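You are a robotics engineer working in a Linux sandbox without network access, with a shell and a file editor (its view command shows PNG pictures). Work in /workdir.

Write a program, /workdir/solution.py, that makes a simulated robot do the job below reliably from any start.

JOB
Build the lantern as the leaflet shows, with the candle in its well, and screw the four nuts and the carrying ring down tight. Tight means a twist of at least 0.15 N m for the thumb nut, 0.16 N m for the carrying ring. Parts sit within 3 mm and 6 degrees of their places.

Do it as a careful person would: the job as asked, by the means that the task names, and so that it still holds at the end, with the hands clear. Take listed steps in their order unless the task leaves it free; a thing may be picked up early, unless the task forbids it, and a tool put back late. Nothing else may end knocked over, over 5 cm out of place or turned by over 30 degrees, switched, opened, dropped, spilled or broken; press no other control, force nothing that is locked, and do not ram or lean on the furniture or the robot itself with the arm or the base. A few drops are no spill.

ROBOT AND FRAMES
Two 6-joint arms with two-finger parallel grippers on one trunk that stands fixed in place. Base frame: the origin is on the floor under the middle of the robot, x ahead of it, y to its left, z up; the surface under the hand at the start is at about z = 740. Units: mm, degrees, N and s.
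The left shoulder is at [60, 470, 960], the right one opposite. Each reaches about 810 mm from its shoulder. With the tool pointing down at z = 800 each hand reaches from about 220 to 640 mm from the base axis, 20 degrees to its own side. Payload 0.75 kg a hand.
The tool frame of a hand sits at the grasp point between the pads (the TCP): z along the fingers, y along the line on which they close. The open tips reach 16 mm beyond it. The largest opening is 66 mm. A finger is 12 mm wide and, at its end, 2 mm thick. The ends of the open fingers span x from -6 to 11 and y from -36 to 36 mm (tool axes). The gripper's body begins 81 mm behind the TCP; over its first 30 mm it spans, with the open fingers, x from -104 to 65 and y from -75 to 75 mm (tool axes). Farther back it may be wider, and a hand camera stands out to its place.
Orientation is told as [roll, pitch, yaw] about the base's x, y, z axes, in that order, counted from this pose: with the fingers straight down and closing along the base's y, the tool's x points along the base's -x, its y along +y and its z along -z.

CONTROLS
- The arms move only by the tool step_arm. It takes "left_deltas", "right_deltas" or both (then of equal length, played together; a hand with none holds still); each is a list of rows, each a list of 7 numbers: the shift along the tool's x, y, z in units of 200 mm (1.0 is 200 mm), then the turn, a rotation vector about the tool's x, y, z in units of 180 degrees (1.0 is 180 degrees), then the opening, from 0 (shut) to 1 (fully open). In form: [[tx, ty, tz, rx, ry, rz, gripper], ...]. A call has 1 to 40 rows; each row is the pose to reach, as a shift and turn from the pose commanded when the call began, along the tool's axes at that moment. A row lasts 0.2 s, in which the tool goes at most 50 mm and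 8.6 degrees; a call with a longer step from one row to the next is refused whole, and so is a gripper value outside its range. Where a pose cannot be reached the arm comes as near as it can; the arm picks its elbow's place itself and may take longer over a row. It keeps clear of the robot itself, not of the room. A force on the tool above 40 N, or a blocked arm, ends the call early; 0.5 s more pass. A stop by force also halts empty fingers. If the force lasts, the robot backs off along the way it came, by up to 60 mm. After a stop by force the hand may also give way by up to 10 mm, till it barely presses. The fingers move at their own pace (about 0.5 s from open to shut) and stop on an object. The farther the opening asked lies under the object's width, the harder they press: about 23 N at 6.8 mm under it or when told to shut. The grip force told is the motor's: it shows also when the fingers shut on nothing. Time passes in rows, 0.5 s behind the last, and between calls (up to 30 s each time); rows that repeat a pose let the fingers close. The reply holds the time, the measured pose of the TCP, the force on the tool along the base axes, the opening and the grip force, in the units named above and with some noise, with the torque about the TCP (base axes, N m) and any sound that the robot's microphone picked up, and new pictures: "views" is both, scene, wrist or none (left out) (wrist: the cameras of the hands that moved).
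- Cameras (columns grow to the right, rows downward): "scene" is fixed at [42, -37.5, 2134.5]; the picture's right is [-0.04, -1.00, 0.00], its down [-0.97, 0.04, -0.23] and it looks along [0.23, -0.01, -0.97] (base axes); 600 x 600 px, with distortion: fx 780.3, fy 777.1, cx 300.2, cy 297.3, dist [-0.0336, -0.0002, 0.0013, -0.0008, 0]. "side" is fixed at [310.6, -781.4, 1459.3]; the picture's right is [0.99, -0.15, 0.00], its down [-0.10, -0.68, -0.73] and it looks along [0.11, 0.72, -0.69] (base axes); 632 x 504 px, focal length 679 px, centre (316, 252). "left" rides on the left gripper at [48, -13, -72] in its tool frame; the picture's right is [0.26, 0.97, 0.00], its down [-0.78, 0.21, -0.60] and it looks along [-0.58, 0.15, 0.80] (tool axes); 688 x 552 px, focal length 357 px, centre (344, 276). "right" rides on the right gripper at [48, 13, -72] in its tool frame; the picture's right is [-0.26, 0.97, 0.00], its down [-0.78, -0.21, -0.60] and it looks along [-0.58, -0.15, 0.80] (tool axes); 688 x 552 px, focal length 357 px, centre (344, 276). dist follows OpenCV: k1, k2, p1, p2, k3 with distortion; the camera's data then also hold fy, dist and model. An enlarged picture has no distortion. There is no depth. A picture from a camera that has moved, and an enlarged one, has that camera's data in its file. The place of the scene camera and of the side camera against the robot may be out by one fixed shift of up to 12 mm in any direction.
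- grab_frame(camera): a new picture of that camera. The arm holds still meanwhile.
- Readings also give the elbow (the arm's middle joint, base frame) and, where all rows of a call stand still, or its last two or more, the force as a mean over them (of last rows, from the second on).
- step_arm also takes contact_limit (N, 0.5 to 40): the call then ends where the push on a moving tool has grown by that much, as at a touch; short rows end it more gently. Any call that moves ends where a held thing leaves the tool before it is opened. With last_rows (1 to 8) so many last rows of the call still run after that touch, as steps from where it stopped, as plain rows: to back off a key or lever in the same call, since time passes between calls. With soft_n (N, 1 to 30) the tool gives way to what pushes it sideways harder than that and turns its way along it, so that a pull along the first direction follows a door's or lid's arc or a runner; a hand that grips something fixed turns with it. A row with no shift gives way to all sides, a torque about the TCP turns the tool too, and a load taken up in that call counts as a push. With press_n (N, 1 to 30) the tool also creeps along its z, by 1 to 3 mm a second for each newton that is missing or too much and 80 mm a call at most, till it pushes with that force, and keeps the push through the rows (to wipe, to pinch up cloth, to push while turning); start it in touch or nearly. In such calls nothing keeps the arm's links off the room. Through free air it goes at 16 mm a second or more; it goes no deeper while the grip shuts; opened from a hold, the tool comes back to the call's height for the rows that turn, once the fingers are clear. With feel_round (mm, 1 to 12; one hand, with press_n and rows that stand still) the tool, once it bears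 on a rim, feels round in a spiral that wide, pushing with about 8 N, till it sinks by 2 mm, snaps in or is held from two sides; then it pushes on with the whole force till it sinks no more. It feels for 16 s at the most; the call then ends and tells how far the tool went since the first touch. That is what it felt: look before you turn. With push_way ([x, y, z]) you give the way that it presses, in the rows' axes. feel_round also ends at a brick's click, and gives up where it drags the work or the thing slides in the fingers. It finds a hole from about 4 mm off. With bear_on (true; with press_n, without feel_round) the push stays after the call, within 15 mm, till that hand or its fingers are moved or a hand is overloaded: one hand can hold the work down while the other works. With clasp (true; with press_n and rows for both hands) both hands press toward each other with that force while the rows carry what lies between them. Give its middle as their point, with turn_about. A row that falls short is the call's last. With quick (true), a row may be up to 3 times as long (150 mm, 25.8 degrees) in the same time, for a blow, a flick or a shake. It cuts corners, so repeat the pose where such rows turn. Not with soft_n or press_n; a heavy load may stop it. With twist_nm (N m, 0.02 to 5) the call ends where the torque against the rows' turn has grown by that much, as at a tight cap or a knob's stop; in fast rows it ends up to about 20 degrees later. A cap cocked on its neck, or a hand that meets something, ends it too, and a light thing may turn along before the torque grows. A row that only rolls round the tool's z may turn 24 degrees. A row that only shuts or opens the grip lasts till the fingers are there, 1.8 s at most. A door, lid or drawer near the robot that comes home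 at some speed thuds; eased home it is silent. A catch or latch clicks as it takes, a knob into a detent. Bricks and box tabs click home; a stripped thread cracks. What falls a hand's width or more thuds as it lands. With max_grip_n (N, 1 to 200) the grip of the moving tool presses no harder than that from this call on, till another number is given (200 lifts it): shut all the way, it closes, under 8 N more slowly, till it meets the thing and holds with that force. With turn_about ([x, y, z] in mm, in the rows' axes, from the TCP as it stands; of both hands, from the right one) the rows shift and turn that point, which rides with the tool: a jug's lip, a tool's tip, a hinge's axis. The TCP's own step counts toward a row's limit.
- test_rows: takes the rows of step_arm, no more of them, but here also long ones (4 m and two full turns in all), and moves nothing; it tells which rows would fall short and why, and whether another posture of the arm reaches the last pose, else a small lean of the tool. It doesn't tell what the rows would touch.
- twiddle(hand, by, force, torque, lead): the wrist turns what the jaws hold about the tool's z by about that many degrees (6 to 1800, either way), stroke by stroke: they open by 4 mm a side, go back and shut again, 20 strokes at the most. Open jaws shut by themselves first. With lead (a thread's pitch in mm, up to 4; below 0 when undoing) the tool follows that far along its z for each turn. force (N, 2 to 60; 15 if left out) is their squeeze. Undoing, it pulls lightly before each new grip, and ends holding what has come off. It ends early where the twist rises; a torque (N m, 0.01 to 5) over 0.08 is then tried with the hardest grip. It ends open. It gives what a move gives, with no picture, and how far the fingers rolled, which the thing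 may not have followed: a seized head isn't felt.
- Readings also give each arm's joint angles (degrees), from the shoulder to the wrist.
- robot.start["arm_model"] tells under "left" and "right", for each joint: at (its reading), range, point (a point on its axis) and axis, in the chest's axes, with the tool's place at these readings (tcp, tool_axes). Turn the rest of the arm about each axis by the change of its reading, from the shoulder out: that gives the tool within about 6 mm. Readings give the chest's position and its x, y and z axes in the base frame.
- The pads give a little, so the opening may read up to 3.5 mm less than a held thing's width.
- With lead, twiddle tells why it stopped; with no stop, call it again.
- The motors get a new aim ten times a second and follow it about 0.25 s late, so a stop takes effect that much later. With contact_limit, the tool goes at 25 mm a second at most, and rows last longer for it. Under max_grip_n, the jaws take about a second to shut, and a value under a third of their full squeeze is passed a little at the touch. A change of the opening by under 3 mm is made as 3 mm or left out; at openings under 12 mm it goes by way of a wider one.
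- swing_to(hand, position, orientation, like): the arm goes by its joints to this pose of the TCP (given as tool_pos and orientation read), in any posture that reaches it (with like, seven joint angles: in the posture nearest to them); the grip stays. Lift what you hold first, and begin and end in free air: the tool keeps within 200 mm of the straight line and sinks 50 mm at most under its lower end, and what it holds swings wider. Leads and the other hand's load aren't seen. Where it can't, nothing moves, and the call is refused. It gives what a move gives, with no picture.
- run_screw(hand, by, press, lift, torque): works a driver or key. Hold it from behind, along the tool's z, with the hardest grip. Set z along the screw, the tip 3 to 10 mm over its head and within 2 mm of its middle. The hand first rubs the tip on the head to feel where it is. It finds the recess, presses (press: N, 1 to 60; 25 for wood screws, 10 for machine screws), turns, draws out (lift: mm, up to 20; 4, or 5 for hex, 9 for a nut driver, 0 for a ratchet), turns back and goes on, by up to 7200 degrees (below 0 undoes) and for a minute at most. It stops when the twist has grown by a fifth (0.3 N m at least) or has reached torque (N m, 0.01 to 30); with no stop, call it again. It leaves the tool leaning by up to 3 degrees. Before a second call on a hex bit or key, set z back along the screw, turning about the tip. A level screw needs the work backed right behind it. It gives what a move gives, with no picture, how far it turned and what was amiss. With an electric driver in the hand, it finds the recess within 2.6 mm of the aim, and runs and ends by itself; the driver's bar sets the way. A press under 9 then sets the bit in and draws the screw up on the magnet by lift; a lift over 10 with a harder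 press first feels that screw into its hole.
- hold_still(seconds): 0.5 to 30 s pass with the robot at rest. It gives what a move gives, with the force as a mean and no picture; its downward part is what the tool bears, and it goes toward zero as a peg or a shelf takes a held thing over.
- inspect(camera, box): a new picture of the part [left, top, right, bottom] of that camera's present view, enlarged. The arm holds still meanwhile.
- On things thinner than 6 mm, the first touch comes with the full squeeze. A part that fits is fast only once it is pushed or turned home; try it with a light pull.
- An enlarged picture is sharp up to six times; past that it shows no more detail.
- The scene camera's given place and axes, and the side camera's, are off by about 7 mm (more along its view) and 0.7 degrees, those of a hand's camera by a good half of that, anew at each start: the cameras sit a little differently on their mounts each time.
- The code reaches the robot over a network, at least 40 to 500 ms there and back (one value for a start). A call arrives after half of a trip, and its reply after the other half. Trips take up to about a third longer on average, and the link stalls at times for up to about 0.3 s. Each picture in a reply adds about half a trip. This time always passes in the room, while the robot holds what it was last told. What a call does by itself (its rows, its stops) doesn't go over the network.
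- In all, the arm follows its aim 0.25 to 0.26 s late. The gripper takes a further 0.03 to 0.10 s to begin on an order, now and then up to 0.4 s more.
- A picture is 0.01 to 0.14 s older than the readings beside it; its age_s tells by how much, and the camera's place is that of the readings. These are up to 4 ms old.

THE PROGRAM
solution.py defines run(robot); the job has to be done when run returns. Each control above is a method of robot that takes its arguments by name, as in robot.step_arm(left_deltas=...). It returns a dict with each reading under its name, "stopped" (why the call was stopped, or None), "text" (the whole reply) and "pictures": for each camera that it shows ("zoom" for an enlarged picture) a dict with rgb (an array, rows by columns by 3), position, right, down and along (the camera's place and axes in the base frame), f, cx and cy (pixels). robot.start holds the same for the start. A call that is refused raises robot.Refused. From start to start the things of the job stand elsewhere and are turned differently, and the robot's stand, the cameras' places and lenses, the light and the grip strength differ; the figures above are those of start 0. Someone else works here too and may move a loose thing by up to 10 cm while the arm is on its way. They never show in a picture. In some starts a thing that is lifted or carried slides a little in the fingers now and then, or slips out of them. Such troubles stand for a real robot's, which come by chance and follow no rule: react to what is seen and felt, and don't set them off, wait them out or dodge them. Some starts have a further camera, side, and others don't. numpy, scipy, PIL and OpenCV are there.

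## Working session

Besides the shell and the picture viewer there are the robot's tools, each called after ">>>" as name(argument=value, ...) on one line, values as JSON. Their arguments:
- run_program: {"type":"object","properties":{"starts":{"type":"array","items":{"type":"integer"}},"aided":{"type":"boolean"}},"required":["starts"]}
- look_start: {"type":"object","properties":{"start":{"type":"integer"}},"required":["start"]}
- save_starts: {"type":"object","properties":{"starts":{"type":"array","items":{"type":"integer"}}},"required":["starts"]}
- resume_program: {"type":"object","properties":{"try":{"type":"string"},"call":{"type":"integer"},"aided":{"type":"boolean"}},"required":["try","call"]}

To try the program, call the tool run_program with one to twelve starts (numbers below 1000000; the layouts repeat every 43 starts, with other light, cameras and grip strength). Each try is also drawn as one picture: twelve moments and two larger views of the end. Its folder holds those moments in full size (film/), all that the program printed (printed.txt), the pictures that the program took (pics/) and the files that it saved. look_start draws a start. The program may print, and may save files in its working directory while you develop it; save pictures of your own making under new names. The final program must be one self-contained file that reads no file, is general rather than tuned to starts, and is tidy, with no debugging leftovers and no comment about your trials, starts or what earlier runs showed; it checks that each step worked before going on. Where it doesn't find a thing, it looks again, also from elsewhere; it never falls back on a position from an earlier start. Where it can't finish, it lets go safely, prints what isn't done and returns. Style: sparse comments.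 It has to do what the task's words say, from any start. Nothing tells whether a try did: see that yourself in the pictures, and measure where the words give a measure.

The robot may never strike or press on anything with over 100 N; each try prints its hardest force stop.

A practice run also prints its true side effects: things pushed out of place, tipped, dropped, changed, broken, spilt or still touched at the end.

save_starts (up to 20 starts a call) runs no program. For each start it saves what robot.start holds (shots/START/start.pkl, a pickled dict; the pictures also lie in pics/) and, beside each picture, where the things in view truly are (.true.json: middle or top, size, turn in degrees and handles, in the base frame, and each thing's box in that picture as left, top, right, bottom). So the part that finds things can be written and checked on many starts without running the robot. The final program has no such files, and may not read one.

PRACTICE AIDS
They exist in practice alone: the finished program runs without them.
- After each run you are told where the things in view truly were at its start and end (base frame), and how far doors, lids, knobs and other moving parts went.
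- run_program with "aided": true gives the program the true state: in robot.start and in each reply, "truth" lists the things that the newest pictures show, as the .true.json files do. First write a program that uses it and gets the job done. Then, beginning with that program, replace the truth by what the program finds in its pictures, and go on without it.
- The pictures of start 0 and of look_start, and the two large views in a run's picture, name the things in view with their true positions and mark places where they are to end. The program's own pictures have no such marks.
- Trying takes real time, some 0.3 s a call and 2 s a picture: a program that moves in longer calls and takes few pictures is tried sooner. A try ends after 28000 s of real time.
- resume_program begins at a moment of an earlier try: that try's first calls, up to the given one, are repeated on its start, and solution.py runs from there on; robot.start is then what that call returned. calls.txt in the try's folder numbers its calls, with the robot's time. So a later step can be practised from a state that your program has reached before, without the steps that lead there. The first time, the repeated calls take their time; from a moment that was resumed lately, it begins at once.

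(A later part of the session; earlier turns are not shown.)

```bash
cd /workdir; W=190 dev/lg 032_start7 690 1420 | grep -v "^[0-9]* > search" | awk 'NR%1==0' | cut -c1-170 | sed -n '1,75p'
```

```text
734 ! stopped in row 4 (left hand): the held thing left the tool; the commanded pose is now the measured one
734 TIGHTEN 0.220
738 LOOK l v739 base+:0.64/221 nut:0.77/53 | miss [0.3,-0.7,-1,0.5,-0.9,-0] true [460,91,893] z887.0 y161 t0 B[389,88,819] y48 t0
780 TIGHTEN 0.240
783 LOOK l v784 base+:0.84/106 nut:0.76/55 | miss [0.2,-0.6,-1,0.4,-1.2,-0] true [458,89,893] z887.0 y152 t0 B[387,87,819] y47 t0
785 CHECKPOINT 785 t1485.8 nut
785 > install nut
785 PLAN nut right cost 4.1 tilt 12/12 camz -0.21 w20.5 spot [0,0,7] to [316,85,893]
787 LOOK r v788 nut:0.79/56 | at [443.5,-239.6,746.5] y0 true [446,-235,746] z740.0 y88 t0
793 LOOK r v794 base+:0.67/324 nut:0.95/40 | miss [1,3.7,19.8,-1.4,0.1,0] true [315,88,914] z907.0 y118 t1 B[387,87,819] y47 t0
793 > enter right nut nut
798 LOOK r v799 base+:0.67/311 nut:0.92/38 | miss [-1.2,-2.7,9.3,0.2,-0.5,0] true [317,81,904] z897.0 y129 t1 B[387,87,819] y47 t0
800 LOOK r v801 base+:0.67/325 nut:0.89/38 | miss [-2.7,-3.3,23.9,0.5,-0.7,-0] true [316,80,918] z911.0 y129 t1 B[387,87,819] y47 t0
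805 LOOK r v806 base+:0.71/295 nut:0.92/38 | miss [0.7,0.5,5.2,-0.1,0.2,-0] true [315,83,899] z893.0 y129 t0 B[385,86,819] y48 t0
809 LOOK r v810 base+:0.64/329 nut:0.85/55 | miss [1.2,0.7,4,0.4,-0,-0] true [315,83,899] z893.0 y129 t0
809 CHECKPOINT 810 t1537.5 nut
809 > screw nut
812 LOOK l v813 base+:0.69/61(s30) nut:0.85/55 | miss [-2.4,-0.3,4.5,-0.1,0,0] true [315,83,899] z893.0 y129 t0
822 LOOK l v823 base+:0.78/55 nut:0.73/55 | miss [-2.2,1.1,3.1,-0.1,0.2,0] true [314,83,899] z892.0 y166 t0 B[385,86,819] y48 t0
832 LOOK l v833 base+:0.69/58(s18) nut:0.82/55 | miss [-0.8,2.3,2.6,-0.1,0.5,0] true [311,89,898] z891.0 y-149 t0 B[381,88,819] y44 t0
843 LOOK l v844 base+:0.71/42 nut:0.75/55 | miss [0.9,2.4,1.4,0.2,0.8,0] true [309,91,897] z890.0 y-104 t0 B[380,89,819] y43 t0
854 LOOK l v855 base+:0.72/39 nut:0.78/55 | miss [2.2,1.2,0.3,0.9,0.5,-0] true [308,93,896] z889.0 y-59 t0 B[379,89,819] y42 t0
864 LOOK l v865 base+:0.70/37 nut:0.78/55 | miss [2.5,-0.1,-0.1,1,-0.3,-0] true [309,93,895] z889.0 y-14 t0 B[380,89,819] y42 t0
874 LOOK l v875 base+:0.87/39 nut:0.82/55 | miss [1.5,-2.1,-1.2,0.6,-1.2,0] true [309,94,894] z888.0 y30 t0 B[379,89,819] y41 t0
880 ! stopped in row 24 (left hand): the torque grew by the amount asked; the commanded pose is now the measured one
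884 LOOK l v885 base+:0.75/40 nut:0.82/55 | miss [-1.9,-1.8,-1.8,-1.2,-0.5,-0] true [309,94,893] z887.0 y120 t0 B[380,89,819] y41 t0
947 ! stopped in row 4 (left hand): the held thing left the tool; the commanded pose is now the measured one
947 TIGHTEN 0.207
951 LOOK l v952 base+:0.86/51 nut:0.83/53 | miss [-1.6,-2.5,-1.6,-0.9,-1.1,-0] true [304,88,893] z887.0 y107 t0 B[375,86,819] y43 t0
1002 ! stopped in row 4 (left hand): the held thing left the tool; the commanded pose is now the measured one
1002 TIGHTEN 0.217
1005 LOOK l v1006 base+:0.75/81 nut:0.79/53 | miss [-0.6,-2.9,-1.5,-1,-0.8,-0] true [300,82,893] z887.0 y103 t0 B[371,84,819] y46 t0
1007 TROUBLE the nut did not come tight
1007 > recover
1007 > free_hands
1008 > screw nut
1011 LOOK l v1012 base+:0.70/47 nut:0.89/54 | miss [-1.1,-2.8,-1.6,-0.9,-0.9,0] true [300,82,893] z887.0 y103 t0
1017 ! stopped in row 3 (left hand): the torque grew by the amount asked; the commanded pose is now the measured one
1021 LOOK l v1022 base+:0.87/39 nut:0.89/55 | miss [-0.4,-2.9,-1.5,-0.6,-1,-0] true [300,82,893] z887.0 y103 t0 B[371,83,819] y46 t0
1061 ! stopped in row 4 (left hand): the held thing left the tool; the commanded pose is now the measured one
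1061 TIGHTEN 0.178
1065 LOOK l v1066 base+:0.70/50(s19) nut:0.84/55 | miss [0.1,-2.9,-1.9,-0.3,-1.1,-0] true [295,76,893] z887.0 y104 t0 B[365,81,819] y49 t0
1142 TIGHTEN 0.227
1145 LOOK l v1146 base+:0.66/247 nut:0.76/54 | miss [0.1,-0.4,-2,-0.2,-0.6,0] true [295,77,893] z887.0 y88 t0 B[366,81,819] y48 t0
1147 CHECKPOINT 1147 t2094.1 nut
1147 > install nut
1147 PLAN nut right cost 1.8 tilt 12/12 camz -0.21 w20.5 spot [0,0,7] to [369,8,893]
1149 LOOK r v1150 nut:0.80/56 | at [568.5,-244.2,746.5] y-0 true [571,-240,746] z740.0 y-95 t0
1155 LOOK r v1156 base+:0.63/397(s23) nut:0.88/42 | miss [-0.7,0.7,21.5,-1.1,-0.1,-0] true [369,10,917] z910.0 y-61 t1 B[366,81,819] y48 t0
1155 > enter right nut nut
1160 LOOK r v1161 base+:0.73/388(s31) nut:0.83/41 | miss [-1.3,-1,7.9,-0.2,0.1,0] true [369,8,904] z897.0 y-60 t1 B[366,81,819] y48 t0
1162 LOOK r v1163 base+:0.73/381 nut:0.92/38 | miss [1.1,0.6,4.9,0.1,-0.4,0] true [369,9,901] z894.0 y-47 t2 B[366,79,819] y47 t0
1166 LOOK r v1167 base+:0.65/402 nut:0.73/56 | miss [0.8,0.6,3.1,0.3,-0.1,-0] true [369,9,899] z893.0 y-47 t0
1166 CHECKPOINT 1167 t2136.1 nut
1166 > screw nut
1169 LOOK l v1170 base+:0.62/251 nut:0.76/54 | miss [-0.5,1.2,3.5,-0,0,-0] true [369,9,899] z893.0 y-47 t0
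1182 LOOK l v1183 base+:0.68/229 nut:0.71/55 | miss [0.5,1.3,3.1,-0.1,0.1,0] true [369,8,898] z892.0 y-13 t0 B[366,79,819] y47 t0
1194 LOOK l v1195 base+:0.57/245(s20) nut:0.73/55(s16) | miss [0.5,0.5,1.2,0.1,-0.2,0] true [371,11,898] z891.0 y32 t0 B[368,81,819] y48 t0
1204 LOOK l v1205 base+:0.70/235(s27) nut:0.76/55 | miss [1.2,0.1,0.6,0.3,0,-0] true [373,14,897] z890.0 y77 t0 B[369,85,819] y49 t0
1216 LOOK l v1217 base+:0.72/228(s23) nut:0.80/55 | miss [1.1,-0.8,-0.1,0.4,-0.3,0] true [375,15,896] z889.0 y122 t0 B[370,85,819] y49 t0
1228 LOOK l v1229 base+:0.72/221(s22) nut:0.76/55 | miss [0.3,-1.4,-1.1,0.2,-0.7,0] true [375,14,895] z888.0 y167 t0 B[370,85,819] y49 t0
1238 LOOK l v1239 base+:0.70/227(s19) nut:0.76/55 | miss [-0.6,-1.3,-1.4,-0.5,-0.8,0] true [375,14,894] z888.0 y-148 t0 B[370,85,819] y49 t0
1244 ! stopped in row 25 (left hand): the torque grew by the amount asked; the commanded pose is now the measured one
1248 LOOK l v1249 base+:0.67/244 nut:0.80/55 | miss [-1,0.7,-2.4,-0.8,0.5,-0] true [377,15,893] z887.0 y-56 t0 B[371,85,819] y50 t0
1329 TIGHTEN 0.225
1333 LOOK l v1334 base+:0.64/216 nut:0.85/55 | miss [-1.2,0.2,-2.4,-0.8,-0,-0] true [376,15,893] z887.0 y-74 t0 B[371,86,819] y49 t0
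1355 TIGHTEN 0.265
1358 LOOK l v1359 base+:0.68/211 nut:0.75/55 | miss [-1.1,0,-2.9,-0.9,0.1,0] true [372,15,893] z887.0 y-77 t0 B[369,85,819] y48 t0
1360 TROUBLE the nut did not come tight
1360 > recover
1360 > free_hands
1361 > screw nut
1364 LOOK l v1365 base+:0.61/257 nut:0.89/54 | miss [-0.1,-0.1,-2.7,-1.1,0,0] true [372,15,893] z887.0 y-77 t0
1373 ! stopped in row 3 (left hand): the torque grew by the amount asked; the commanded pose is now the measured one
1377 LOOK l v1378 base+:0.65/232 nut:0.82/55 | miss [-0.6,-0.3,-2.2,-1,-0.7,0] true [371,14,893] z887.0 y-77 t0 B[369,85,819] y47 t0
```

```bash
cd /workdir; W=190 dev/lg 032_start38 695 730; W=190 dev/lg 032_start38 1213 1222 -s | cut -c1-200; echo; W=190 dev/lg 032_start40 180 215;  W=190 dev/lg 032_start40 445 480
```

```text
695 CHECKPOINT 695 t1149.3 nut
695 > install nut
695 > search 
695 PLAN nut right cost 0.0 tilt 0/0 camz 0.00 w20.5 spot [0,0,7] to [362,-59,893]
696 LOOK r v697 base+:0.76/114 nut:0.89/54 | at [340.2,-251.2,746.5] y0 true [350,-248,746] z740.0 y100 t0
702 ! heard: thud | stopped in row 7 (right hand): the held thing left the tool; the commanded pose is now the measured one
702 TROUBLE the arm was stopped on its way
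702 > recover
702 > free_hands
706 > install nut
706 > search 
706 DISCOVER nut False [370,-235,750] nut:0.41/56!
706 DISCOVER nut True [370,-236,746] nut:0.36/28! nut:1.00/41
706 PLAN nut left cost 0.5 tilt 0/0 camz 0.00 w20.5 spot [0,0,7] to [358,41,893]
720 LOOK l v721 nut:0.93/55 | at [371.1,295,746.5] y30 true [375,298,746] z740.0 y106 t0
726 LOOK l v727 base+:0.93/57 nut:0.84/43 | miss [-1.2,1.7,18.6,0.5,0.3,0] true [363,46,913] z906.0 y77 t1 B[317,-7,819] y-87 t0
726 > enter left nut nut
#1213  R 5r [-0.4,-0.4,-45.9,-0.1,-0,0,31] -> t1895.5 [365.2,-40.9,966.2] [-3.1,2.2,153.8] F[0.3,0.2,-1.9] M[0.12,-0.09,0.02] gap 30.4 g0.0
CHECKPOINT 1213 t1895.5 nut
> install nut
> search 
> ferry nut
TROUBLE the nut cannot be brought to its place
> recover
> free_hands
#1214  R 30r [65.1,647.3,-189,7.4,17.1,172.9,31] -> t1923.7 [127.7,-659.4,1117] [-5.8,-7,-20] F[0.6,-0.8,1.3] M[0.02,0,-0.01] gap 30.4 g0.0
> install nut
> search 
DISCOVER nut False [380,-225,750] nut:0.29/58!
DISCOVER nut True [368,-231,747] nut:0.50/28! nut:0.75/57
PLAN nut right cost 1.0 tilt 0/0 camz 0.00 w20.5 spot [0,0,7] to [268,42,893]

182 LOOK r v183 base+:0.83/120 post:0.76/108 | miss [0.3,-0.7,0.1,-0.1,-0.5,-0.1] true [384,-87,819] z759.0 y166 t0 B[323,-124,819] y-14 t0
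186 LOOK r v187 base+:0.89/249 post:0.91/111 | miss [-0.3,-0.6,1.5,0.1,0.1,-0.8] true [384,-87,819] z759.0 y166 t0
186 CHECKPOINT 187 t352.1 post
186 > install post
186 > search 
186 PLAN post right cost 1.0 tilt 0/0 camz 0.00 w22 spot [0,0,62] to [262,-161,759]
188 LOOK r v189 base+:1.00/18 post:0.89/105 | at [528.9,-280.9,810.1] y-0 true [530,-280,810] z750.0 y0 t0
195 LOOK r v196 base+:0.85/279 post:0.49/105! | miss [1.2,-0.4,149.8,0,-1,0.6] true [262,-163,958] z897.0 y-13 t6 B[323,-124,819] y-14 t0
195 TROUBLE the post was not seen in the hand
195 > recover
195 > free_hands
195 > put_back right post
197 > set_down right post 
198 LOOK r v199 base+:0.92/83 post:0.45/104! | at [297.4,-227.2,826.4] y30 true [300,-229,816] z755.0 y31 t6
204 LOOK r v205 base+:0.90/353 post:0.90/105 | at [296.7,-224.4,800] y30 true [298,-225,800] z740.0 y30 t0
206 > install post
206 > search 
206 PLAN post right cost 2.1 tilt 0/0 camz -0.00 w22 spot [0,0,78] to [262,-160,759]
209 LOOK r v210 base+:0.92/268 post:0.95/105 | at [296.8,-224.4,800.1] y30 true [298,-225,800] z740.0 y30 t0
215 LOOK r v216 base+:0.90/315 post:0.77/105 | miss [-0.5,0.7,149.5,1.3,-0.7,0.3] true [261,-161,968] z908.0 y-13 t1 B[323,-124,819] y-14 t0
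215 > enter right post post
447 LOOK l v448 base+:0.94/149 cowl:1.00/43 | miss [-0.7,-0.6,0.3,-0.2,0.1,0] true [322,-125,931] z923.0 y-175 t0
447 CHECKPOINT 448 t875.6 cowl
447 > install nut
447 > search 
447 PLAN nut right cost 3.6 tilt 22/22 camz 0.38 w20.5 spot [0,0,7] to [261,-160,893]
450 LOOK r v451 base+:1.00/25 nut:0.85/40 | at [250.5,-242.4,746.4] y-0 true [252,-242,746] z740.0 y-111 t0
456 ! heard: thud | stopped in row 7 (right hand): the held thing left the tool; the commanded pose is now the measured one
456 TROUBLE the arm was stopped on its way
456 > recover
456 > free_hands
460 > install nut
460 > search 
460 DISCOVER nut False [252,-240,750] nut:0.39/57!
460 DISCOVER nut False [359,-184,898]
474 LOOK r v475 
474 DISCOVER nut True [251,-242,747] nut:0.50/24! nut:0.94/32
474 PLAN nut right cost 3.1 tilt 22/22 camz 0.38 w20.5 spot [0,0,7] to [261,-161,893]
477 LOOK r v478 base+:1.00/25 nut:0.78/40 | at [250.7,-243.1,746.5] y0 true [252,-243,746] z740.0 y-144 t0
```

```bash
cd /workdir; W=190 dev/lg 032_start28 255 415; dev/mv 032_start38 3 0.7 1224 1231 1235
```

```text
258 > stand_by left  
259 LOOK r v260 base+:0.83/471 pane:0.80/115 | miss [2.3,0.5,128.1,0.1,0.3,-0.3] true [414,-81,949] z892.0 y-12 t0 B[406,-130,819] y78 t0
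259 LOOK l v261 roof:0.97/181 base+:0.80/191(s19) pane:0.71/119 | miss [1.9,2.4,128,0.5,0.4,0.4] true [414,-81,949] z892.0 y-12 t0 B[406,-130,819] y78 t0
259 > enter left pane pane
265 LOOK r v266 base+:0.81/478 pane:0.81/124 | miss [1.3,-1.1,102,-0.4,-0.6,-0.1] true [416,-80,923] z865.0 y-12 t1 B[406,-130,819] y78 t0
265 LOOK l v267 roof:0.99/122 base+:0.71/248(s17) pane:0.76/111 | miss [1.4,0,101.7,-0.3,-0.6,0.3] true [416,-80,923] z865.0 y-12 t1 B[406,-130,819] y78 t0
265 > lower left pane pane 
268 LOOK r v269 base+:0.72/483 pane:0.77/145 | miss [0.2,-1.8,28.3,-0.6,0.1,0.2] true [416,-81,850] z793.0 y-12 t0 B[406,-130,819] y78 t0
268 LOOK l v270 base+:0.70/332(s15) pane:0.65/96 | miss [0.2,-0.6,28,-0.6,0.1,0.2] true [416,-81,849] z793.0 y-12 t0 B[406,-130,819] y78 t0
271 LOOK r v272 base+:0.72/467 pane:0.79/131 | miss [1.3,-2.2,14.4,-0.3,-0.4,-0.4] true [416,-80,836] z779.0 y-12 t0 B[406,-130,819] y78 t0
271 LOOK l v273 base+:0.64/338 pane:0.78/93 | miss [1.4,-1,14.2,-0.2,-0.4,0.1] true [416,-80,836] z779.0 y-12 t0 B[406,-130,819] y78 t0
276 LOOK r v277 base+:0.72/484 pane:0.85/133 | miss [0.3,-2.7,-1.5,-0.5,-0.4,0.6] true [417,-81,821] z764.0 y-12 t0
276 LOOK l v278 base+:0.65/430 pane:0.77/166(s31) | miss [-0.3,-1,-0.4,-0.5,-0.2,0.1] true [417,-81,821] z764.0 y-12 t0
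276 CHECKPOINT 278 t464.2 pane
276 > install pane
276 > search 
276 > ferry pane pane 
276 PLAN pane left cost 13.4 tilt 39/39 camz 0.63 w3 spot [0,0,92] to [356,-116,764]
281 LOOK l v282 base+:0.64/190!(s35) rack:0.45/84! pane:0.57/210 | at [578.2,53.1,802.8] y90 true [580,50,803] z746.0 y-90 t0
287 > stand_by left  
288 LOOK r v289 roof:0.92/219 base+:0.80/548 pane:0.82/120 | miss [1.7,2.4,123,-0.6,-0.9,-1] true [354,-118,944] z886.0 y-103 t1 B[406,-130,819] y78 t0
288 LOOK l v290 base+:0.84/280(s24) pane:0.67/132 | miss [1.5,2.8,124.6,-0.4,-0.8,-1.1] true [354,-118,944] z886.0 y-103 t1 B[406,-130,819] y78 t0
288 > enter left pane pane
294 LOOK r v295 roof:0.92/221 base+:0.80/546 pane:0.83/122 | miss [0.5,-1.8,115,-0.5,0.2,0.1] true [358,-119,936] z879.0 y-102 t0 B[406,-130,819] y78 t0
294 LOOK l v296 base+:0.78/280 pane:0.70/132 | miss [-0.2,-1.6,115.1,-0.3,0.4,0.1] true [358,-119,936] z879.0 y-102 t0 B[406,-130,819] y78 t0
297 LOOK r v298 roof:0.92/222 base+:0.79/547 pane:0.81/118 | miss [1.4,-0.3,113.6,-0.7,-0.2,-1.2] true [356,-118,934] z877.0 y-103 t1 B[406,-130,819] y78 t0
297 LOOK l v299 base+:0.82/283(s23) pane:0.70/131 | miss [0.6,-0.1,113.5,-0.5,-0,-1.3] true [356,-118,935] z878.0 y-103 t0 B[406,-130,819] y78 t0
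300 LOOK r v301 roof:0.92/222 base+:0.77/546 pane:0.91/120 | miss [0.8,-1.8,111,-1.1,-0,-0.6] true [356,-119,932] z875.0 y-103 t1 B[406,-130,819] y78 t0
300 LOOK l v302 base+:0.83/280 pane:0.64/129 | miss [-0.1,-0.7,110.6,-0.6,0,-1] true [356,-119,932] z875.0 y-103 t1 B[406,-130,819] y78 t0
304 LOOK r v305 roof:0.92/222 base+:0.74/546 pane:0.80/115 | miss [1.3,-0.3,134.6,-0.6,0.3,-0.6] true [356,-118,955] z898.0 y-103 t1 B[406,-130,819] y78 t0
304 LOOK l v306 base+:0.81/266 pane:0.70/135 | miss [0.8,0.5,134.8,-0.3,0.4,-1.1] true [356,-118,955] z898.0 y-103 t1 B[406,-130,819] y78 t0
310 LOOK r v311 roof:0.91/223 base+:0.73/544 pane:0.89/120 | miss [0.8,-0.2,114,-0.4,-0.2,-0.2] true [356,-119,935] z878.0 y-102 t1 B[406,-130,819] y78 t0
310 LOOK l v312 base+:0.80/284 pane:0.66/131 | miss [0,0.6,114,-0.1,-0.2,-0.5] true [356,-119,935] z878.0 y-102 t1 B[406,-130,819] y78 t0
313 LOOK r v314 roof:0.91/224 base+:0.77/541 pane:0.85/119 | miss [0.4,-0.3,113.8,-0.7,-0.2,-1.4] true [356,-119,934] z877.0 y-103 t1 B[406,-130,819] y78 t0
313 LOOK l v315 base+:0.81/281 pane:0.69/131 | miss [-0.5,0.1,113.7,-0.7,-0.1,-1.3] true [356,-119,934] z877.0 y-103 t1 B[406,-130,819] y78 t0
316 LOOK r v317 roof:0.91/224 base+:0.79/541 pane:0.82/119 | miss [1,0.3,114.4,-0.2,-0.3,-1.2] true [356,-119,935] z878.0 y-103 t1 B[406,-130,819] y78 t0
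316 LOOK l v318 base+:0.79/282 pane:0.69/131 | miss [0.3,0.6,114.6,-0.1,-0.2,-1.3] true [356,-119,935] z878.0 y-103 t1 B[406,-130,819] y78 t0
320 LOOK r v321 roof:0.91/224 base+:0.85/540 pane:0.72/121 | miss [0.8,-0.4,135.8,-0.8,0,-1.5] true [356,-119,956] z899.0 y-103 t1 B[406,-130,819] y78 t0
320 LOOK l v322 base+:0.83/264(s16) pane:0.65/132 | miss [0.2,-0.2,136.2,-0.9,0.1,-1.1] true [356,-119,957] z900.0 y-103 t1 B[406,-130,819] y78 t0
326 LOOK r v327 roof:0.93/223 base+:0.75/538 pane:0.91/115 | miss [1.5,-0.5,110.3,-1.2,-0.8,0.2] true [355,-119,931] z874.0 y-102 t1 B[406,-130,819] y78 t0
326 LOOK l v328 base+:0.83/290 pane:0.66/129 | miss [0.7,0.1,110.1,-0.8,-0.7,-0.2] true [355,-119,931] z874.0 y-102 t1 B[406,-130,819] y78 t0
329 LOOK r v330 roof:0.92/223 base+:0.65/542 pane:0.86/118 | miss [1.7,-0.1,107,-0.5,-0.3,-0.9] true [356,-118,928] z871.0 y-102 t1 B[406,-130,819] y78 t0
329 LOOK l v331 base+:0.80/294 pane:0.66/131 | miss [1,0,107,-0.3,-0.2,-0.8] true [356,-118,928] z871.0 y-102 t0 B[406,-130,819] y78 t0
329 > lower left pane pane 
332 LOOK r v333 roof:0.94/223 base+:0.67/508 pane:0.88/153 | miss [-0.1,-2,31.7,-0.8,0.3,-0.2] true [356,-119,852] z795.0 y-102 t0 B[406,-130,819] y78 t0
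332 LOOK l v334 base+:0.76/292 pane:0.62/109 | miss [-0.2,-1.1,30.9,-0.7,0.3,-0.4] true [356,-119,851] z795.0 y-102 t0 B[406,-130,819] y78 t0
335 LOOK r v336 roof:0.91/223 base+:0.62/448 pane:0.88/146 | miss [1.7,-1,18,-0.4,-0.2,-0.5] true [356,-118,840] z783.0 y-102 t0 B[406,-130,819] y78 t0
335 LOOK l v337 base+:0.65/288(s14) pane:0.68/105 | miss [1.1,-0.7,17.8,-0.4,-0.2,-0.7] true [356,-118,840] z783.0 y-102 t0 B[406,-130,819] y78 t0
340 LOOK r v341 base+:0.70/540 roof:0.92/223 pane:0.93/150 | miss [0.9,-1.9,-1.7,-0.1,-0.1,-0] true [357,-119,821] z764.0 y-102 t0
340 LOOK l v342 base+:0.76/429(s17) pane:0.67/150 | miss [0.4,-0.9,-0.9,-0.3,-0,-0.2] true [357,-119,821] z764.0 y-102 t0
340 CHECKPOINT 342 t555.0 pane
340 > install pane
340 > search 
340 > ferry pane
340 PLAN pane left cost 24.3 tilt 46/46 camz 0.72 w3 spot [0,0,76] to [527,54,746]
344 LOOK l v345 base+:0.75/197 pane:0.59/82 | at [627.8,54,802.8] y90 true [630,50,803] z746.0 y-90 t0
350 TROUBLE the pane was not grasped
350 > recover
350 > free_hands
354 > install pane
354 > search 
354 > ferry pane
354 PLAN pane left cost 25.0 tilt 46/46 camz 0.72 w3 spot [0,0,76] to [528,54,746]
357 LOOK l v358 base+:0.75/157 pane:0.58/211 | at [618.9,58.2,802.8] y90 true [626,50,803] z746.0 y-90 t5
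363 TROUBLE the pane was not grasped
363 > recover
363 > free_hands
367 > install pane
367 > search 
367 > ferry pane
367 PLAN pane left cost 20.7 tilt 55/55 camz 0.82 w3 spot [0,0,76] to [528,54,746]
370 LOOK l v371 base+:0.78/259 pane:0.68/168 | at [618.1,58.7,805.4] y90 true [626,50,803] z746.0 y-90 t5
376 ! stops so far: 1,the hardest at 46 N | stopped in row 4 (left hand): the force on the tool passed its limit at 46 N (the readings are from after the stop); the commanded pose is now the
376 TROUBLE the arm was stopped on its way
376 > recover
376 > free_hands
376 > put_back left pane
377 ! stops so far: 1,the hardest at 46 N
378 ! stops so far: 1,the hardest at 46 N
378 TROUBLE the pane is not in the fingers
378 > recover
378 > free_hands
379 ! stops so far: 1,the hardest at 46 N
380 ! stops so far: 1,the hardest at 46 N
381 ! stops so far: 1,the hardest at 46 N
382 ! stops so far: 1,the hardest at 46 N
382 > install pane
382 > search 
382 DISCOVER pane False [351,232,742] pane:0.06/273! pane:0.13/281! pane:0.17/257!
382 DISCOVER pane False [708,384,742] pane:0.38/273! pane:0.21/275!
402 ! stops so far: 1,the hardest at 46 N
402 LOOK r v403 base+:0.70/198 roof:0.99/104
402 DISCOVER pane False [628,143,742] pane:0.19/212!
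405 ! stops so far: 1,the hardest at 46 N
405 LOOK r v406 base+:0.74/531(s40) roof:0.97/100
405 DISCOVER pane False [404,125,742] pane:0.07/254! pane:0.12/223!
408 ! stops so far: 1,the hardest at 46 N
409 ! stops so far: 1,the hardest at 46 N
409 LOOK l v410 base+:0.68/301
409 DISCOVER pane True [519,1,740] pane:0.58/149! pane:0.21/201! pane:0.91/86
409 > ferry pane
409 TROUBLE the pane cannot be brought to its place
409 > recover
409 > free_hands
412 ! stops so far: 1,the hardest at 46 N
412 > install pane
412 > search 
412 DISCOVER pane False [342,232,742] pane:0.07/273! pane:0.10/255! pane:0.27/275!
412 DISCOVER pane False [359,-412,742] pane:0.15/273! pane:0.36/281!
```

View /workdir/view/a.png

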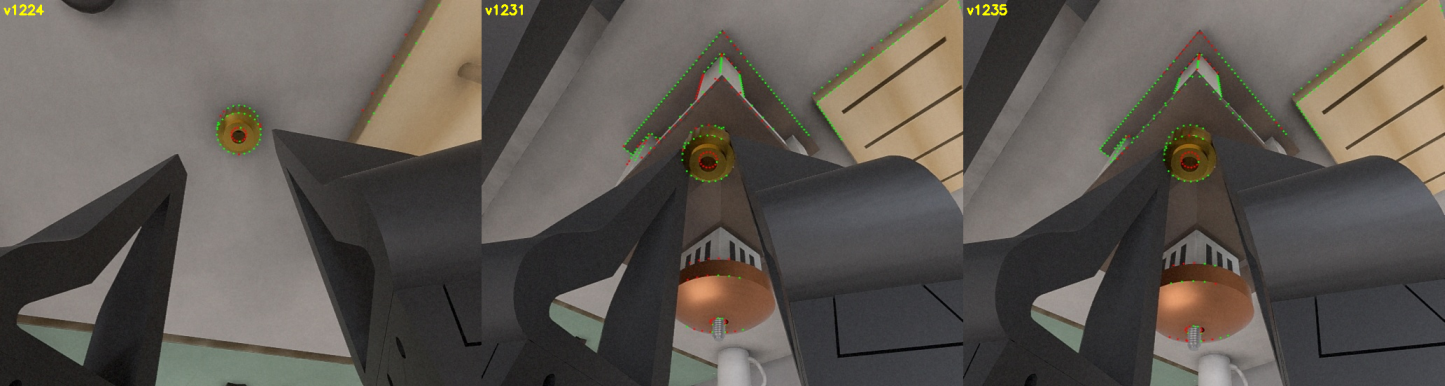

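```bash
cd /workdir; W=230 dev/lg 032_start28 342 379 -s | grep -v "^>" ; grep "PLAN pane" runs/027_start28/log.txt; grep -c TROUBLE runs/027_start28/log.txt; dev/mv 032_start28 3 0.7 345 358 371
```

```text
#343  R 22r [88.2,-487.1,-251.7,18.2,37.2,30.6,13] -> t560.8 [128.8,-659.1,1116.5] [-6.8,-6.4,-19.4] F[0.3,0.4,-1.2] M[-0.02,-0.01,0.03] gap 12.8 g0.1
#344  L 14r [-192.9,-237.6,-100.9,17.1,7.9,-19.9,25] -> t564.2 [629.9,65.1,896.3] [4.6,49.3,111.1] F[-0.4,-0.6,1.3] M[0.03,0.04,-0.05] gap 24.8 g0.1
LOOK l v345 base+:0.75/197 pane:0.59/82 | at [627.8,54,802.8] y90 true [630,50,803] z746.0 y-90 t0
#346  L 5r [-40.1,-1.2,36.5,-0,-0.7,0.2,25] -> t566.5 [627.9,63.1,840.8] [4.7,48.4,111.1] F[-1.2,1.4,1] M[0.01,0.05,-0.1] gap 24.8 g0.1
#347  L 3r [-1.6,-6.4,-1.6,0.7,0.2,0.4,25] -> t567.6 [630.9,64.4,838] [4.6,48.6,110.9] F[-5.6,3.1,0.9] M[-0.03,0,0.07] gap 24.8 g0.1
#348  L 2r [8.5,2.9,-5.7,0.4,0.2,0.7,25] -> t568.6 [628.1,67,827.1] [4.8,47.6,111.1] F[7.7,-3.5,-2.1] M[0.06,0.04,-0.03] gap 24.8 g0.1
#349  L 2r [10.5,-1.4,-5,0.4,1.1,-0.1,25] -> t569.6 [630.5,65.1,836.7] [4.4,48.6,111.2] F[4.4,-0.8,-1.1] M[0.06,0.01,-0.03] gap 24.8 g0.1
#350  L 2r [0,0,0,0,0,0,0] -> t570.7 [628.8,64.5,837.2] [0.8,48.6,105.9] F[2.88,0.9,-0.49] M[-0.07,0.32,-1.33] gap 7.5 g32.7
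TROUBLE the pane was not grasped
#351  L 1r [-1.2,1.3,0.3,-0.4,-0.2,3.4,0] -> t571.5 [626.3,63.1,837.5] [-2.4,48.2,101.2] F[-0.4,3.3,0.6] M[-0.32,0.34,-1.42] gap 5.8 g32.9
#352  L 2r [0,0,0,0,0,0,17.8] -> t572.9 [627.3,62.2,840.2] [0.8,48.5,105.7] F[0.13,0.56,-1.63] M[0,0.04,-0.09] gap 17.5 g0.1
#353  L 5r [39.7,1.9,-35.9,-0.4,-0.3,0.3,17.8] -> t574.4 [625.3,62.4,887.3] [1.4,48.3,105.8] F[1.5,-1.1,-1.9] M[-0.06,-0.03,0.08] gap 17.5 g0.1
#354  L 31r [-295,332.4,-674.8,-37.8,-50.4,79.6,17.8] -> t581.2 [123.1,660.8,1115.9] [5.8,-7.9,19.7] F[0.4,1.9,1.5] M[0.05,-0.05,0.01] gap 17.5 g0.1
PLAN pane left cost 25.0 tilt 46/46 camz 0.72 w3 spot [0,0,76] to [528,54,746]
#357  L 32r [-243.4,-754.2,184.3,33.9,51.5,-83.8,25] -> t588.9 [627.2,66.1,879.6] [4.9,47.4,110.8] F[0.7,-1.8,0.2] M[0,0.04,-0.05] gap 24.5 g0.0
LOOK l v358 base+:0.75/157 pane:0.58/211 | at [618.9,58.2,802.8] y90 true [626,50,803] z746.0 y-90 t5
#359  L 4r [-24.7,-1.2,14.2,1.5,1.4,0.4,25] -> t590.9 [621.2,73.1,831.2] [4.5,47.4,111.2] F[4.8,-1.3,-0.7] M[0.05,0.06,-0.04] gap 24.5 g0.0
#360  L 3r [6.1,2.9,1.2,0,0.7,0.5,25] -> t592.1 [621.6,70.5,833.6] [4.5,48.2,111.2] F[6.4,-2.3,-1.7] M[0.04,0.03,-0.08] gap 24.5 g0.0
#361  L 2r [-1.5,0.4,0.4,0.1,-0.4,-0.2,25] -> t593.0 [622,70.9,833.2] [4.7,48.2,111.8] F[6.4,-3.4,-1.7] M[0.03,0.05,-0.04] gap 24.5 g0.0
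#362  L 2r [4.4,0.5,-1.8,-0.2,0.2,1.1,25] -> t594.0 [621,69.9,833.5] [3.7,48.1,110.2] F[2.4,-1.4,-1.5] M[0.01,-0.05,0.06] gap 24.5 g0.2
#363  L 2r [0,0,0,0,0,0,0] -> t595.4 [626,73.6,836.4] [-0.5,48.4,105.7] F[7.23,-3.3,-1.51] M[-0.31,0.27,-1.26] gap 7.2 g33.1
TROUBLE the pane was not grasped
#364  L 1r [-2.1,-4.6,-1.6,0.6,0.1,2.4,0] -> t596.1 [625.8,73.6,836.5] [-3.6,48.2,101.5] F[11.5,-5.4,-1] M[-0.47,0.25,-1.35] gap 6.0 g32.9
#365  L 2r [0,0,0,0,0,0,18] -> t597.1 [625.6,73.4,836.9] [-0.1,48.4,106.2] F[4.65,-2.31,-2.18] M[0.02,-0.04,0.05] gap 18.0 g0.1
#366  L 5r [38.4,-0.8,-35.1,0,0.1,0,18] -> t598.6 [624.2,73.8,883.6] [0.7,48.2,106.8] F[2,-0.7,-1.6] M[-0.03,-0.07,0.02] gap 18.0 g0.0
#367  L 31r [-289.3,315.5,-676.6,-38.5,-49.8,80.7,18] -> t605.5 [124.5,659.8,1116.6] [5.9,-7.8,20] F[0,1.5,0.9] M[0.05,-0.05,0] gap 18.0 g0.0
PLAN pane left cost 20.7 tilt 55/55 camz 0.82 w3 spot [0,0,76] to [528,54,746]
#370  L 32r [-236.8,-746.3,184.7,38.2,60.1,-75.1,25] -> t613.1 [618.6,71.9,882.2] [5.4,56.6,104.7] F[0.3,-1,1.4] M[0.06,0.03,-0.09] gap 25.0 g0.0
LOOK l v371 base+:0.78/259 pane:0.68/168 | at [618.1,58.7,805.4] y90 true [626,50,803] z746.0 y-90 t5
#372  L 4r [-32.5,-9.6,19.8,0.3,0.4,-0.6,25] -> t615.1 [623,73.5,838.8] [7.4,56.7,106.7] F[-5.7,1.4,1.3] M[0.01,0.01,-0.06] gap 25.0 g0.1
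#373  L 2r [0.3,2.3,3.9,-0.1,0.1,0.3,25] -> t616.1 [624.5,71.9,838] [6.8,56.8,106.4] F[-5.8,1.3,1.6] M[0.02,0,-0.02] gap 25.0 g0.0
#374  L 2r [0,0,0,0,0,0,0] -> t617.2 [627.3,72.9,838] [2.8,57.2,102.4] F[0.43,-0.37,0.6] M[-0.07,-0.21,-0.45] gap 3.8 g32.9
#375  L 4r [41,-0.4,-26.7,0.8,0.7,2.9,0] -> t618.6 [626.8,77.5,840.9] [3.1,56.1,102.2] F[17.2,-8.2,-8.3] M[-0.41,-0.25,-0.37] gap 3.5 g32.5
#376  L 7r [-12.4,93.7,-1.9,-6,-0.3,1.8,0] -> t619.8 [629.2,87.2,846.2] [1.8,55.2,101.1] F[-3.6,3.6,-0.1] M[0.05,-0.16,-0.37] gap 3.0 g31.9
! stops so far: 1,the hardest at 46 N | stopped in row 4 (left hand): the force on the tool passed its limit at 46 N (the readings are from after the stop); the commanded pose is now the measured one
TROUBLE the arm was stopped on its way
#377  L 4r [35.6,-0.1,-24.8,0.2,0.4,0.6,0] -> t621.2 [627.4,87.7,852] [4.3,53.9,102.4] F[6.7,-2.7,-7.6] M[-0.14,-0.34,-0.25] gap 3.0 g33.0
! stops so far: 1,the hardest at 46 N
#378  L 5r [-7.5,49.3,21.3,-5.8,2.2,2.2,0] -> t622.8 [609.7,94.6,851.7] [2,57.3,98.6] F[23,-6.7,-10.6] M[-0.37,-1.14,0.42] gap 6.0 g32.9
! stops so far: 1,the hardest at 46 N
TROUBLE the pane is not in the fingers
#379  L 1r [-3.5,-7.2,-6.5,0.9,0.1,-0.4,0] -> t623.8 [583.7,63.7,861.4] [8.3,57.7,101.3] F[2.4,-2.1,-1.8] M[-0.01,0.05,0.02] gap 1.8 g33.0
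! stops so far: 1,the hardest at 46 N
  PLAN pane right cost 15.1 tilt 31/31 camz -0.51 w3 spot [0.0, 0.0, 102.0] to [459.0, -126.0, 764.0]
  PLAN pane left cost 9.6 tilt 39/39 camz 0.63 w3 spot [0.0, 0.0, 102.0] to [361.0, -105.0, 764.0]
    PLAN pane left cost 2.9 tilt 22/22 camz -0.37 w3 spot [0.0, 0.0, 78.0] to [528.0, 55.0, 746.0]
  PLAN pane left cost 9.6 tilt 39/39 camz 0.63 w3 spot [0.0, 0.0, 102.0] to [361.0, -106.0, 764.0]
  PLAN pane left cost 13.0 tilt 39/39 camz 0.63 w3 spot [0.0, 0.0, 102.0] to [419.0, -67.0, 764.0]
  PLAN pane right cost 1.0 tilt 1/0 camz 0.00 w3 spot [0.0, 0.0, 78.0] to [419.0, -67.0, 764.0]
    PLAN pane left cost 25.1 tilt 46/46 camz 0.72 w3 spot [0.0, 0.0, 78.0] to [478.0, 54.0, 746.0]
    PLAN pane left cost 24.2 tilt 46/46 camz 0.72 w3 spot [22.0, 0.0, 102.0] to [478.0, 54.0, 746.0]
  PLAN pane right cost 15.2 tilt 31/31 camz -0.51 w3 spot [0.0, 0.0, 102.0] to [399.0, -165.0, 764.0]
4
```

View /workdir/view/a.png

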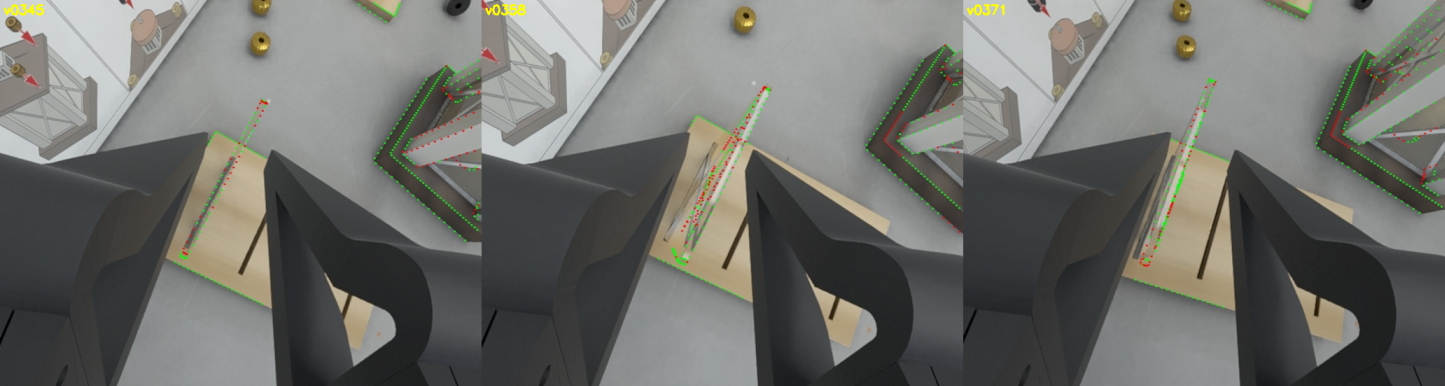

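```bash
cd /workdir; for r in runs/02[5-7]_* runs/03[12]_*; do awk -v r=$r '/PLAN/{p=$0} /^#[0-9]/{l=$0} /thud/{split(l,a," "); print r, a[1], p; print "      " substr(l,1,190)}' $r/log.txt | sed 's/  */ /g' | cut -c1-220; done; W=170 dev/lg 027_start28 0 9999 | grep -A3 -B3 TROUBLE | head -60
```

```text
runs/027_start19 #340 PLAN pane right cost 0.9 tilt 2/0 camz 0.00 w3 spot [0.0, 0.0, 78.0] to [366.0, -137.0, 764.0]
 #340 [846] R 9r [-4.7, -0.2, -85.4, -6.7, 0.1, -1.9, 0.0] -> t578.9 [366.5, -134.6, 987.0] [4.0, -2.6, 68.5] F[-1.6, -2.4, 1.7] M[-0.27, 0.12, 0.0] gap 2.1 g20.5
runs/027_start19 #1731 PLAN ring right cost 14.1 tilt 22/78 camz 0.98 w24 spot [-2.0, -4.0, 5.0] to [304.0, -135.0, 943.0]
 #1731 [6043] R 25r [154.5, 211.2, -236.8, 9.2, 102.7, -7.4, 0.0] -> t2701.2 [399.4, -419.0, 974.5] [7.9, -19.1, -35.0] F[-0.1, 0.4, -2.7] M[-0.01, -0.08, 0.0] gap 0.0 g14.4
runs/031_start22 #447 PLAN cowl left cost 1.3 tilt 0/0 camz -0.00 w54 spot [0.0, 0.0, 4.0] to [274.0, -30.0, 923.0]
 #447 [1091] L 17r [-37.0, -272.6, -198.3, -0.5, 0.3, 21.1, 0.0] -> t802.1 [292.1, 66.1, 1029.3] [0.9, 1.9, -17.6] F[-1.7, 0.5, -0.5] M[-0.02, -0.02, 0.01] gap 0.0 g13.0
runs/032_start38 #702 PLAN nut right cost 0.0 tilt 0/0 camz 0.00 w20.5 spot [0.0, 0.0, 7.0] to [362.0, -59.0, 893.0]
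 #702 [2371] R 13r [-197.8, -20.3, -125.5, -1.4, 0.4, -16.9, 0.0] -> t1161.4 [363.8, -181.3, 963.6] [-3.8, -1.1, 94.3] F[-0.3, 0.8, 0.4] M[-0.02, 0.01, 0.01] gap 0.0 g16.1
runs/032_start40 #456 PLAN nut right cost 3.6 tilt 22/22 camz 0.38 w20.5 spot [0.0, 0.0, 7.0] to [261.0, -160.0, 893.0]
 #456 [1284] R 21r [128.5, 46.6, -96.7, 35.3, -0.1, -85.5, 0.0] -> t898.5 [254.6, -241.8, 960.7] [0.8, 22.9, -57.0] F[-1.1, -1.0, -1.5] M[0.05, -0.04, -0.03] gap 0.0 g22.0
253 > stand_by left  
254 LOOK r v255 roof:0.91/201 base+:0.84/548 pane:0.77/117 | miss [1.7,0.3,124.7,-1.5,-0.6,0.4] true [358,-108,946] z889.0 y-103 t1 B[410,-119,819] y78 t0
254 LOOK l v256 base+:0.81/270 pane:0.49/122! | miss [1.3,0.1,125.9,-1.8,-0.4,0.5] true [358,-108,946] z889.0 y-103 t1 B[410,-119,819] y78 t0
254 TROUBLE the pane has slipped in the fingers
254 > recover
254 > free_hands
254 > put_back left pane
--
433 LOOK l v435 base+:0.66/288 pane:0.74/68 | miss [1.3,-2.4,-0.5,-0.8,-0.8,0.2] true [421,-70,821] z764.0 y-12 t1 B[410,-119,819] y78 t0
438 LOOK r v439 base+:0.76/487 pane:0.85/133 | miss [2.1,-4.2,-1.4,-1,-0.8,1.5] true [421,-70,821] z764.0 y-12 t0
438 LOOK l v440 base+:0.66/426 pane:0.64/152(s16) | miss [1.2,-3,-0.4,-1.3,-0.4,0.3] true [421,-70,821] z764.0 y-12 t0
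438 TROUBLE the pane does not sit in its place
438 > recover
438 > free_hands
442 > install pane
--
445 > ferry pane
445 PLAN pane left cost 25.1 tilt 46/46 camz 0.72 w3 spot [0,0,78] to [478,54,746]
448 LOOK l v449 base+:0.69/166 pane:0.79/166 | at [627.5,55,802.9] y91 true [630,50,803] z746.0 y-90 t0
452 TROUBLE the pane was not grasped
452 > recover
452 > free_hands
456 > install pane
--
1239 > search 
1239 PLAN ring right cost 11.5 tilt 27/78 camz 0.98 w24 spot [-0,-4,5] to [405,-125,943]
1240 LOOK r v1241 base+:0.80/187 ring:0.91/96 | at [458.2,-344.8,749.3] y10 
1240 TROUBLE the ring has moved
1240 > install ring
1240 > search 
1240 PLAN ring right cost 10.6 tilt 35/65 camz 0.91 w24 spot [-2,-4,4] to [405,-125,943]
```

```bash
cd /workdir; W=220 dev/lg 027_start19 330 352 -s; grep -l "slid\|slip" runs/0{26,27,31,32}_*/log.txt; grep -h "TROUBLE" runs/0{26,27,31,32}_*/log.txt | sed 's/ *//' | sort | uniq -c | sort -rn
```

```text
#331  L 28r [356.6,361.3,-461.9,-32.6,37.8,-63.7,58] -> t563.1 [126.3,661.1,1115.8] [6.6,-6.4,19.7] F[-0.1,0.9,1.6] M[0.07,0,0.03] gap 57.7 g0.1
> install pane
> search 
PLAN pane right cost 0.9 tilt 2/0 camz 0.00 w3 spot [0,0,78] to [366,-137,764]
#334  R 26r [-19.8,595.5,150.4,-13.3,1.1,-86.7,25] -> t570.1 [364,-134.4,903.3] [1.8,-1.5,66.9] F[-0.1,0.5,0.9] M[-0.02,0.06,0] gap 24.8 g0.1
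LOOK r v335 base+:0.86/314 pane:0.84/150(s30) | miss [2,12,-0.7,6.2,-0.4,-0] true [367,-135,821] z764.0 y71 t0
#336  R 4r [1.2,-4.4,44.3,4,-0.2,0.6,25] -> t572.4 [367.5,-136.5,859] [-2,-1.4,66.2] F[1.4,1.1,1.6] M[-0.08,0.06,0.01] gap 24.8 g0.1
#337  R 2r [-0.8,0.4,2.9,0.2,-0.3,0,25] -> t573.5 [368.1,-135.5,855.6] [-2.5,-1.8,66.2] F[0.2,0.9,0.9] M[-0.03,0.05,0.02] gap 24.8 g0.2
#338  R 2r [0,0,0,0,0,0,0] -> t574.8 [366,-134.7,854.7] [-2.3,-1.7,66.2] F[0.29,0.01,1.02] M[0.1,0.17,0.01] gap 2.8 g20.9
#339  R 4r [-4.2,-1.9,-45.8,-0.1,-1.5,-0.3,0] -> t576.3 [363.7,-136.5,884.9] [-1.6,-1,65.9] F[0.3,0.9,-3.7] M[0.14,0.09,-0.01] gap 2.4 g20.4
#340  R 9r [-4.7,-0.2,-85.4,-6.7,0.1,-1.9,0] -> t578.9 [366.5,-134.6,987] [4,-2.6,68.5] F[-1.6,-2.4,1.7] M[-0.27,0.12,0] gap 2.1 g20.5
! heard: thud
> stand_by right  
#341  L 30r [124,-705.6,37.5,32.6,-37.1,63.3,58] -> t585.8 [256.6,-34.2,981.8] [4.3,-42.1,-52.2] F[0.2,-0.6,0.6] M[0.05,0.04,0.05] gap 57.7 g0.0
LOOK l v342 roof:0.90/167 base+:0.64/557(s26) pane:0.81/198 | miss [-0.7,1,128.4,0.9,0.7,1.8] true [370,-137,949] z892.0 y71 t1 B[323,-120,819] y69 t0
LOOK r v343 base+:0.76/409 pane:0.77/147 | miss [-0.5,0.8,126.3,0.5,0.5,1.4] true [370,-137,949] z892.0 y71 t1 B[323,-120,819] y69 t0
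> enter right pane pane
#344  R 2r [0.6,-3.1,7.6,-0.5,0.8,1.9,0] -> t588.5 [367.4,-135.2,978.9] [4.5,-2,66.9] F[-0.8,-1.2,2] M[-0.24,0.12,-0.02] gap 2.1 g20.8
#345  R 16r [-0.6,1.4,9.5,-0.1,0.6,-0.2,0] -> t592.5 [365.6,-133.6,969] [4.9,-1.1,67] F[-0.4,-1.6,0] M[-0.1,0.01,0.01] gap 2.1 g21.0
LOOK l v346 roof:0.91/162 base+:0.70/562 pane:0.80/204 | miss [0.3,-0.8,112.2,0.7,-1,0.7] true [369,-136,933] z875.0 y70 t1 B[323,-120,819] y69 t0
LOOK r v347 base+:0.79/388 pane:0.63/161(s17) | miss [-0.2,-0.3,111.7,0.5,-1.1,0.5] true [369,-136,933] z875.0 y70 t1 B[323,-120,819] y69 t0
#348  R 9r [2.3,-3.4,3.6,-0.6,-0.6,1.7,0] -> t596.6 [367.2,-134.7,963.1] [5.7,-1.7,65.6] F[1.1,1.2,1.2] M[-0.04,0,0.04] gap 2.1 g20.9
LOOK l v349 roof:0.87/158 base+:0.58/565 pane:0.88/201 | miss [0.7,-0.1,105.5,-0,-0.2,-0.6] true [369,-137,927] z870.0 y68 t1 B[323,-120,819] y69 t0
LOOK r v350 base+:0.76/388 pane:0.75/141(s17) | miss [0.5,-0.3,105,-0.6,-0.3,-1.1] true [370,-137,926] z870.0 y68 t1 B[323,-120,819] y69 t0
> lower right pane pane
#351  R {'contact_limit': 14} 10r [1,-8.1,99.8,0.8,0.2,-0.8,0] -> t603.0 [367.8,-134.3,866.5] [4.7,-2,65.5] F[0.1,0.4,1.3] M[-0.14,0.05,0.01] gap 2.1 g21.7
LOOK l v352 roof:0.92/143 base+:0.65/550 pane:0.80/76 | miss [-0.9,-0.2,9.3,0.4,-0,0.4] true [369,-136,830] z773.0 y70 t1 B[323,-120,819] y69 t0
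LOOK r v353 base+:0.77/195 pane:0.58/122 | miss [-1.3,0.9,8.8,0.8,-0.1,-0.3] true [369,-136,830] z773.0 y69 t1 B[323,-120,819] y69 t0
runs/027_start28/log.txt
     40 TROUBLE the ring cannot be brought to its place
     19 TROUBLE the nut is not where it was
     16 TROUBLE the post cannot be brought to its place
     16 TROUBLE the nut cannot be brought to its place
     11 TROUBLE the nut was not found
     10 TROUBLE the ring has moved
      6 TROUBLE the pane cannot be brought to its place
      6 TROUBLE the arm was stopped on its way
      4 TROUBLE the ring is not where it was
      3 TROUBLE the post was not seen in the hand
      3 TROUBLE the post does not sit in its place
      3 TROUBLE the pane was not grasped
      3 TROUBLE the nut did not come tight
      3 TROUBLE the candle is not where it was
      2 TROUBLE the post has moved
      2 TROUBLE the pane does not sit in its place
      2 TROUBLE the nut has moved
      2 TROUBLE the cowl is not where it was
      1 TROUBLE the roof is not where it was
      1 TROUBLE the ring was not seen in the hand
      1 TROUBLE the ring is not in the fingers
      1 TROUBLE the post did not go home
      1 TROUBLE the pane is not in the fingers
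      1 TROUBLE the pane has slipped in the fingers
      1 TROUBLE the nut was not grasped
      1 TROUBLE the nut is not in the fingers
      1 TROUBLE the nut does not sit in its place
      1 TROUBLE the candle was not seen in the hand
```

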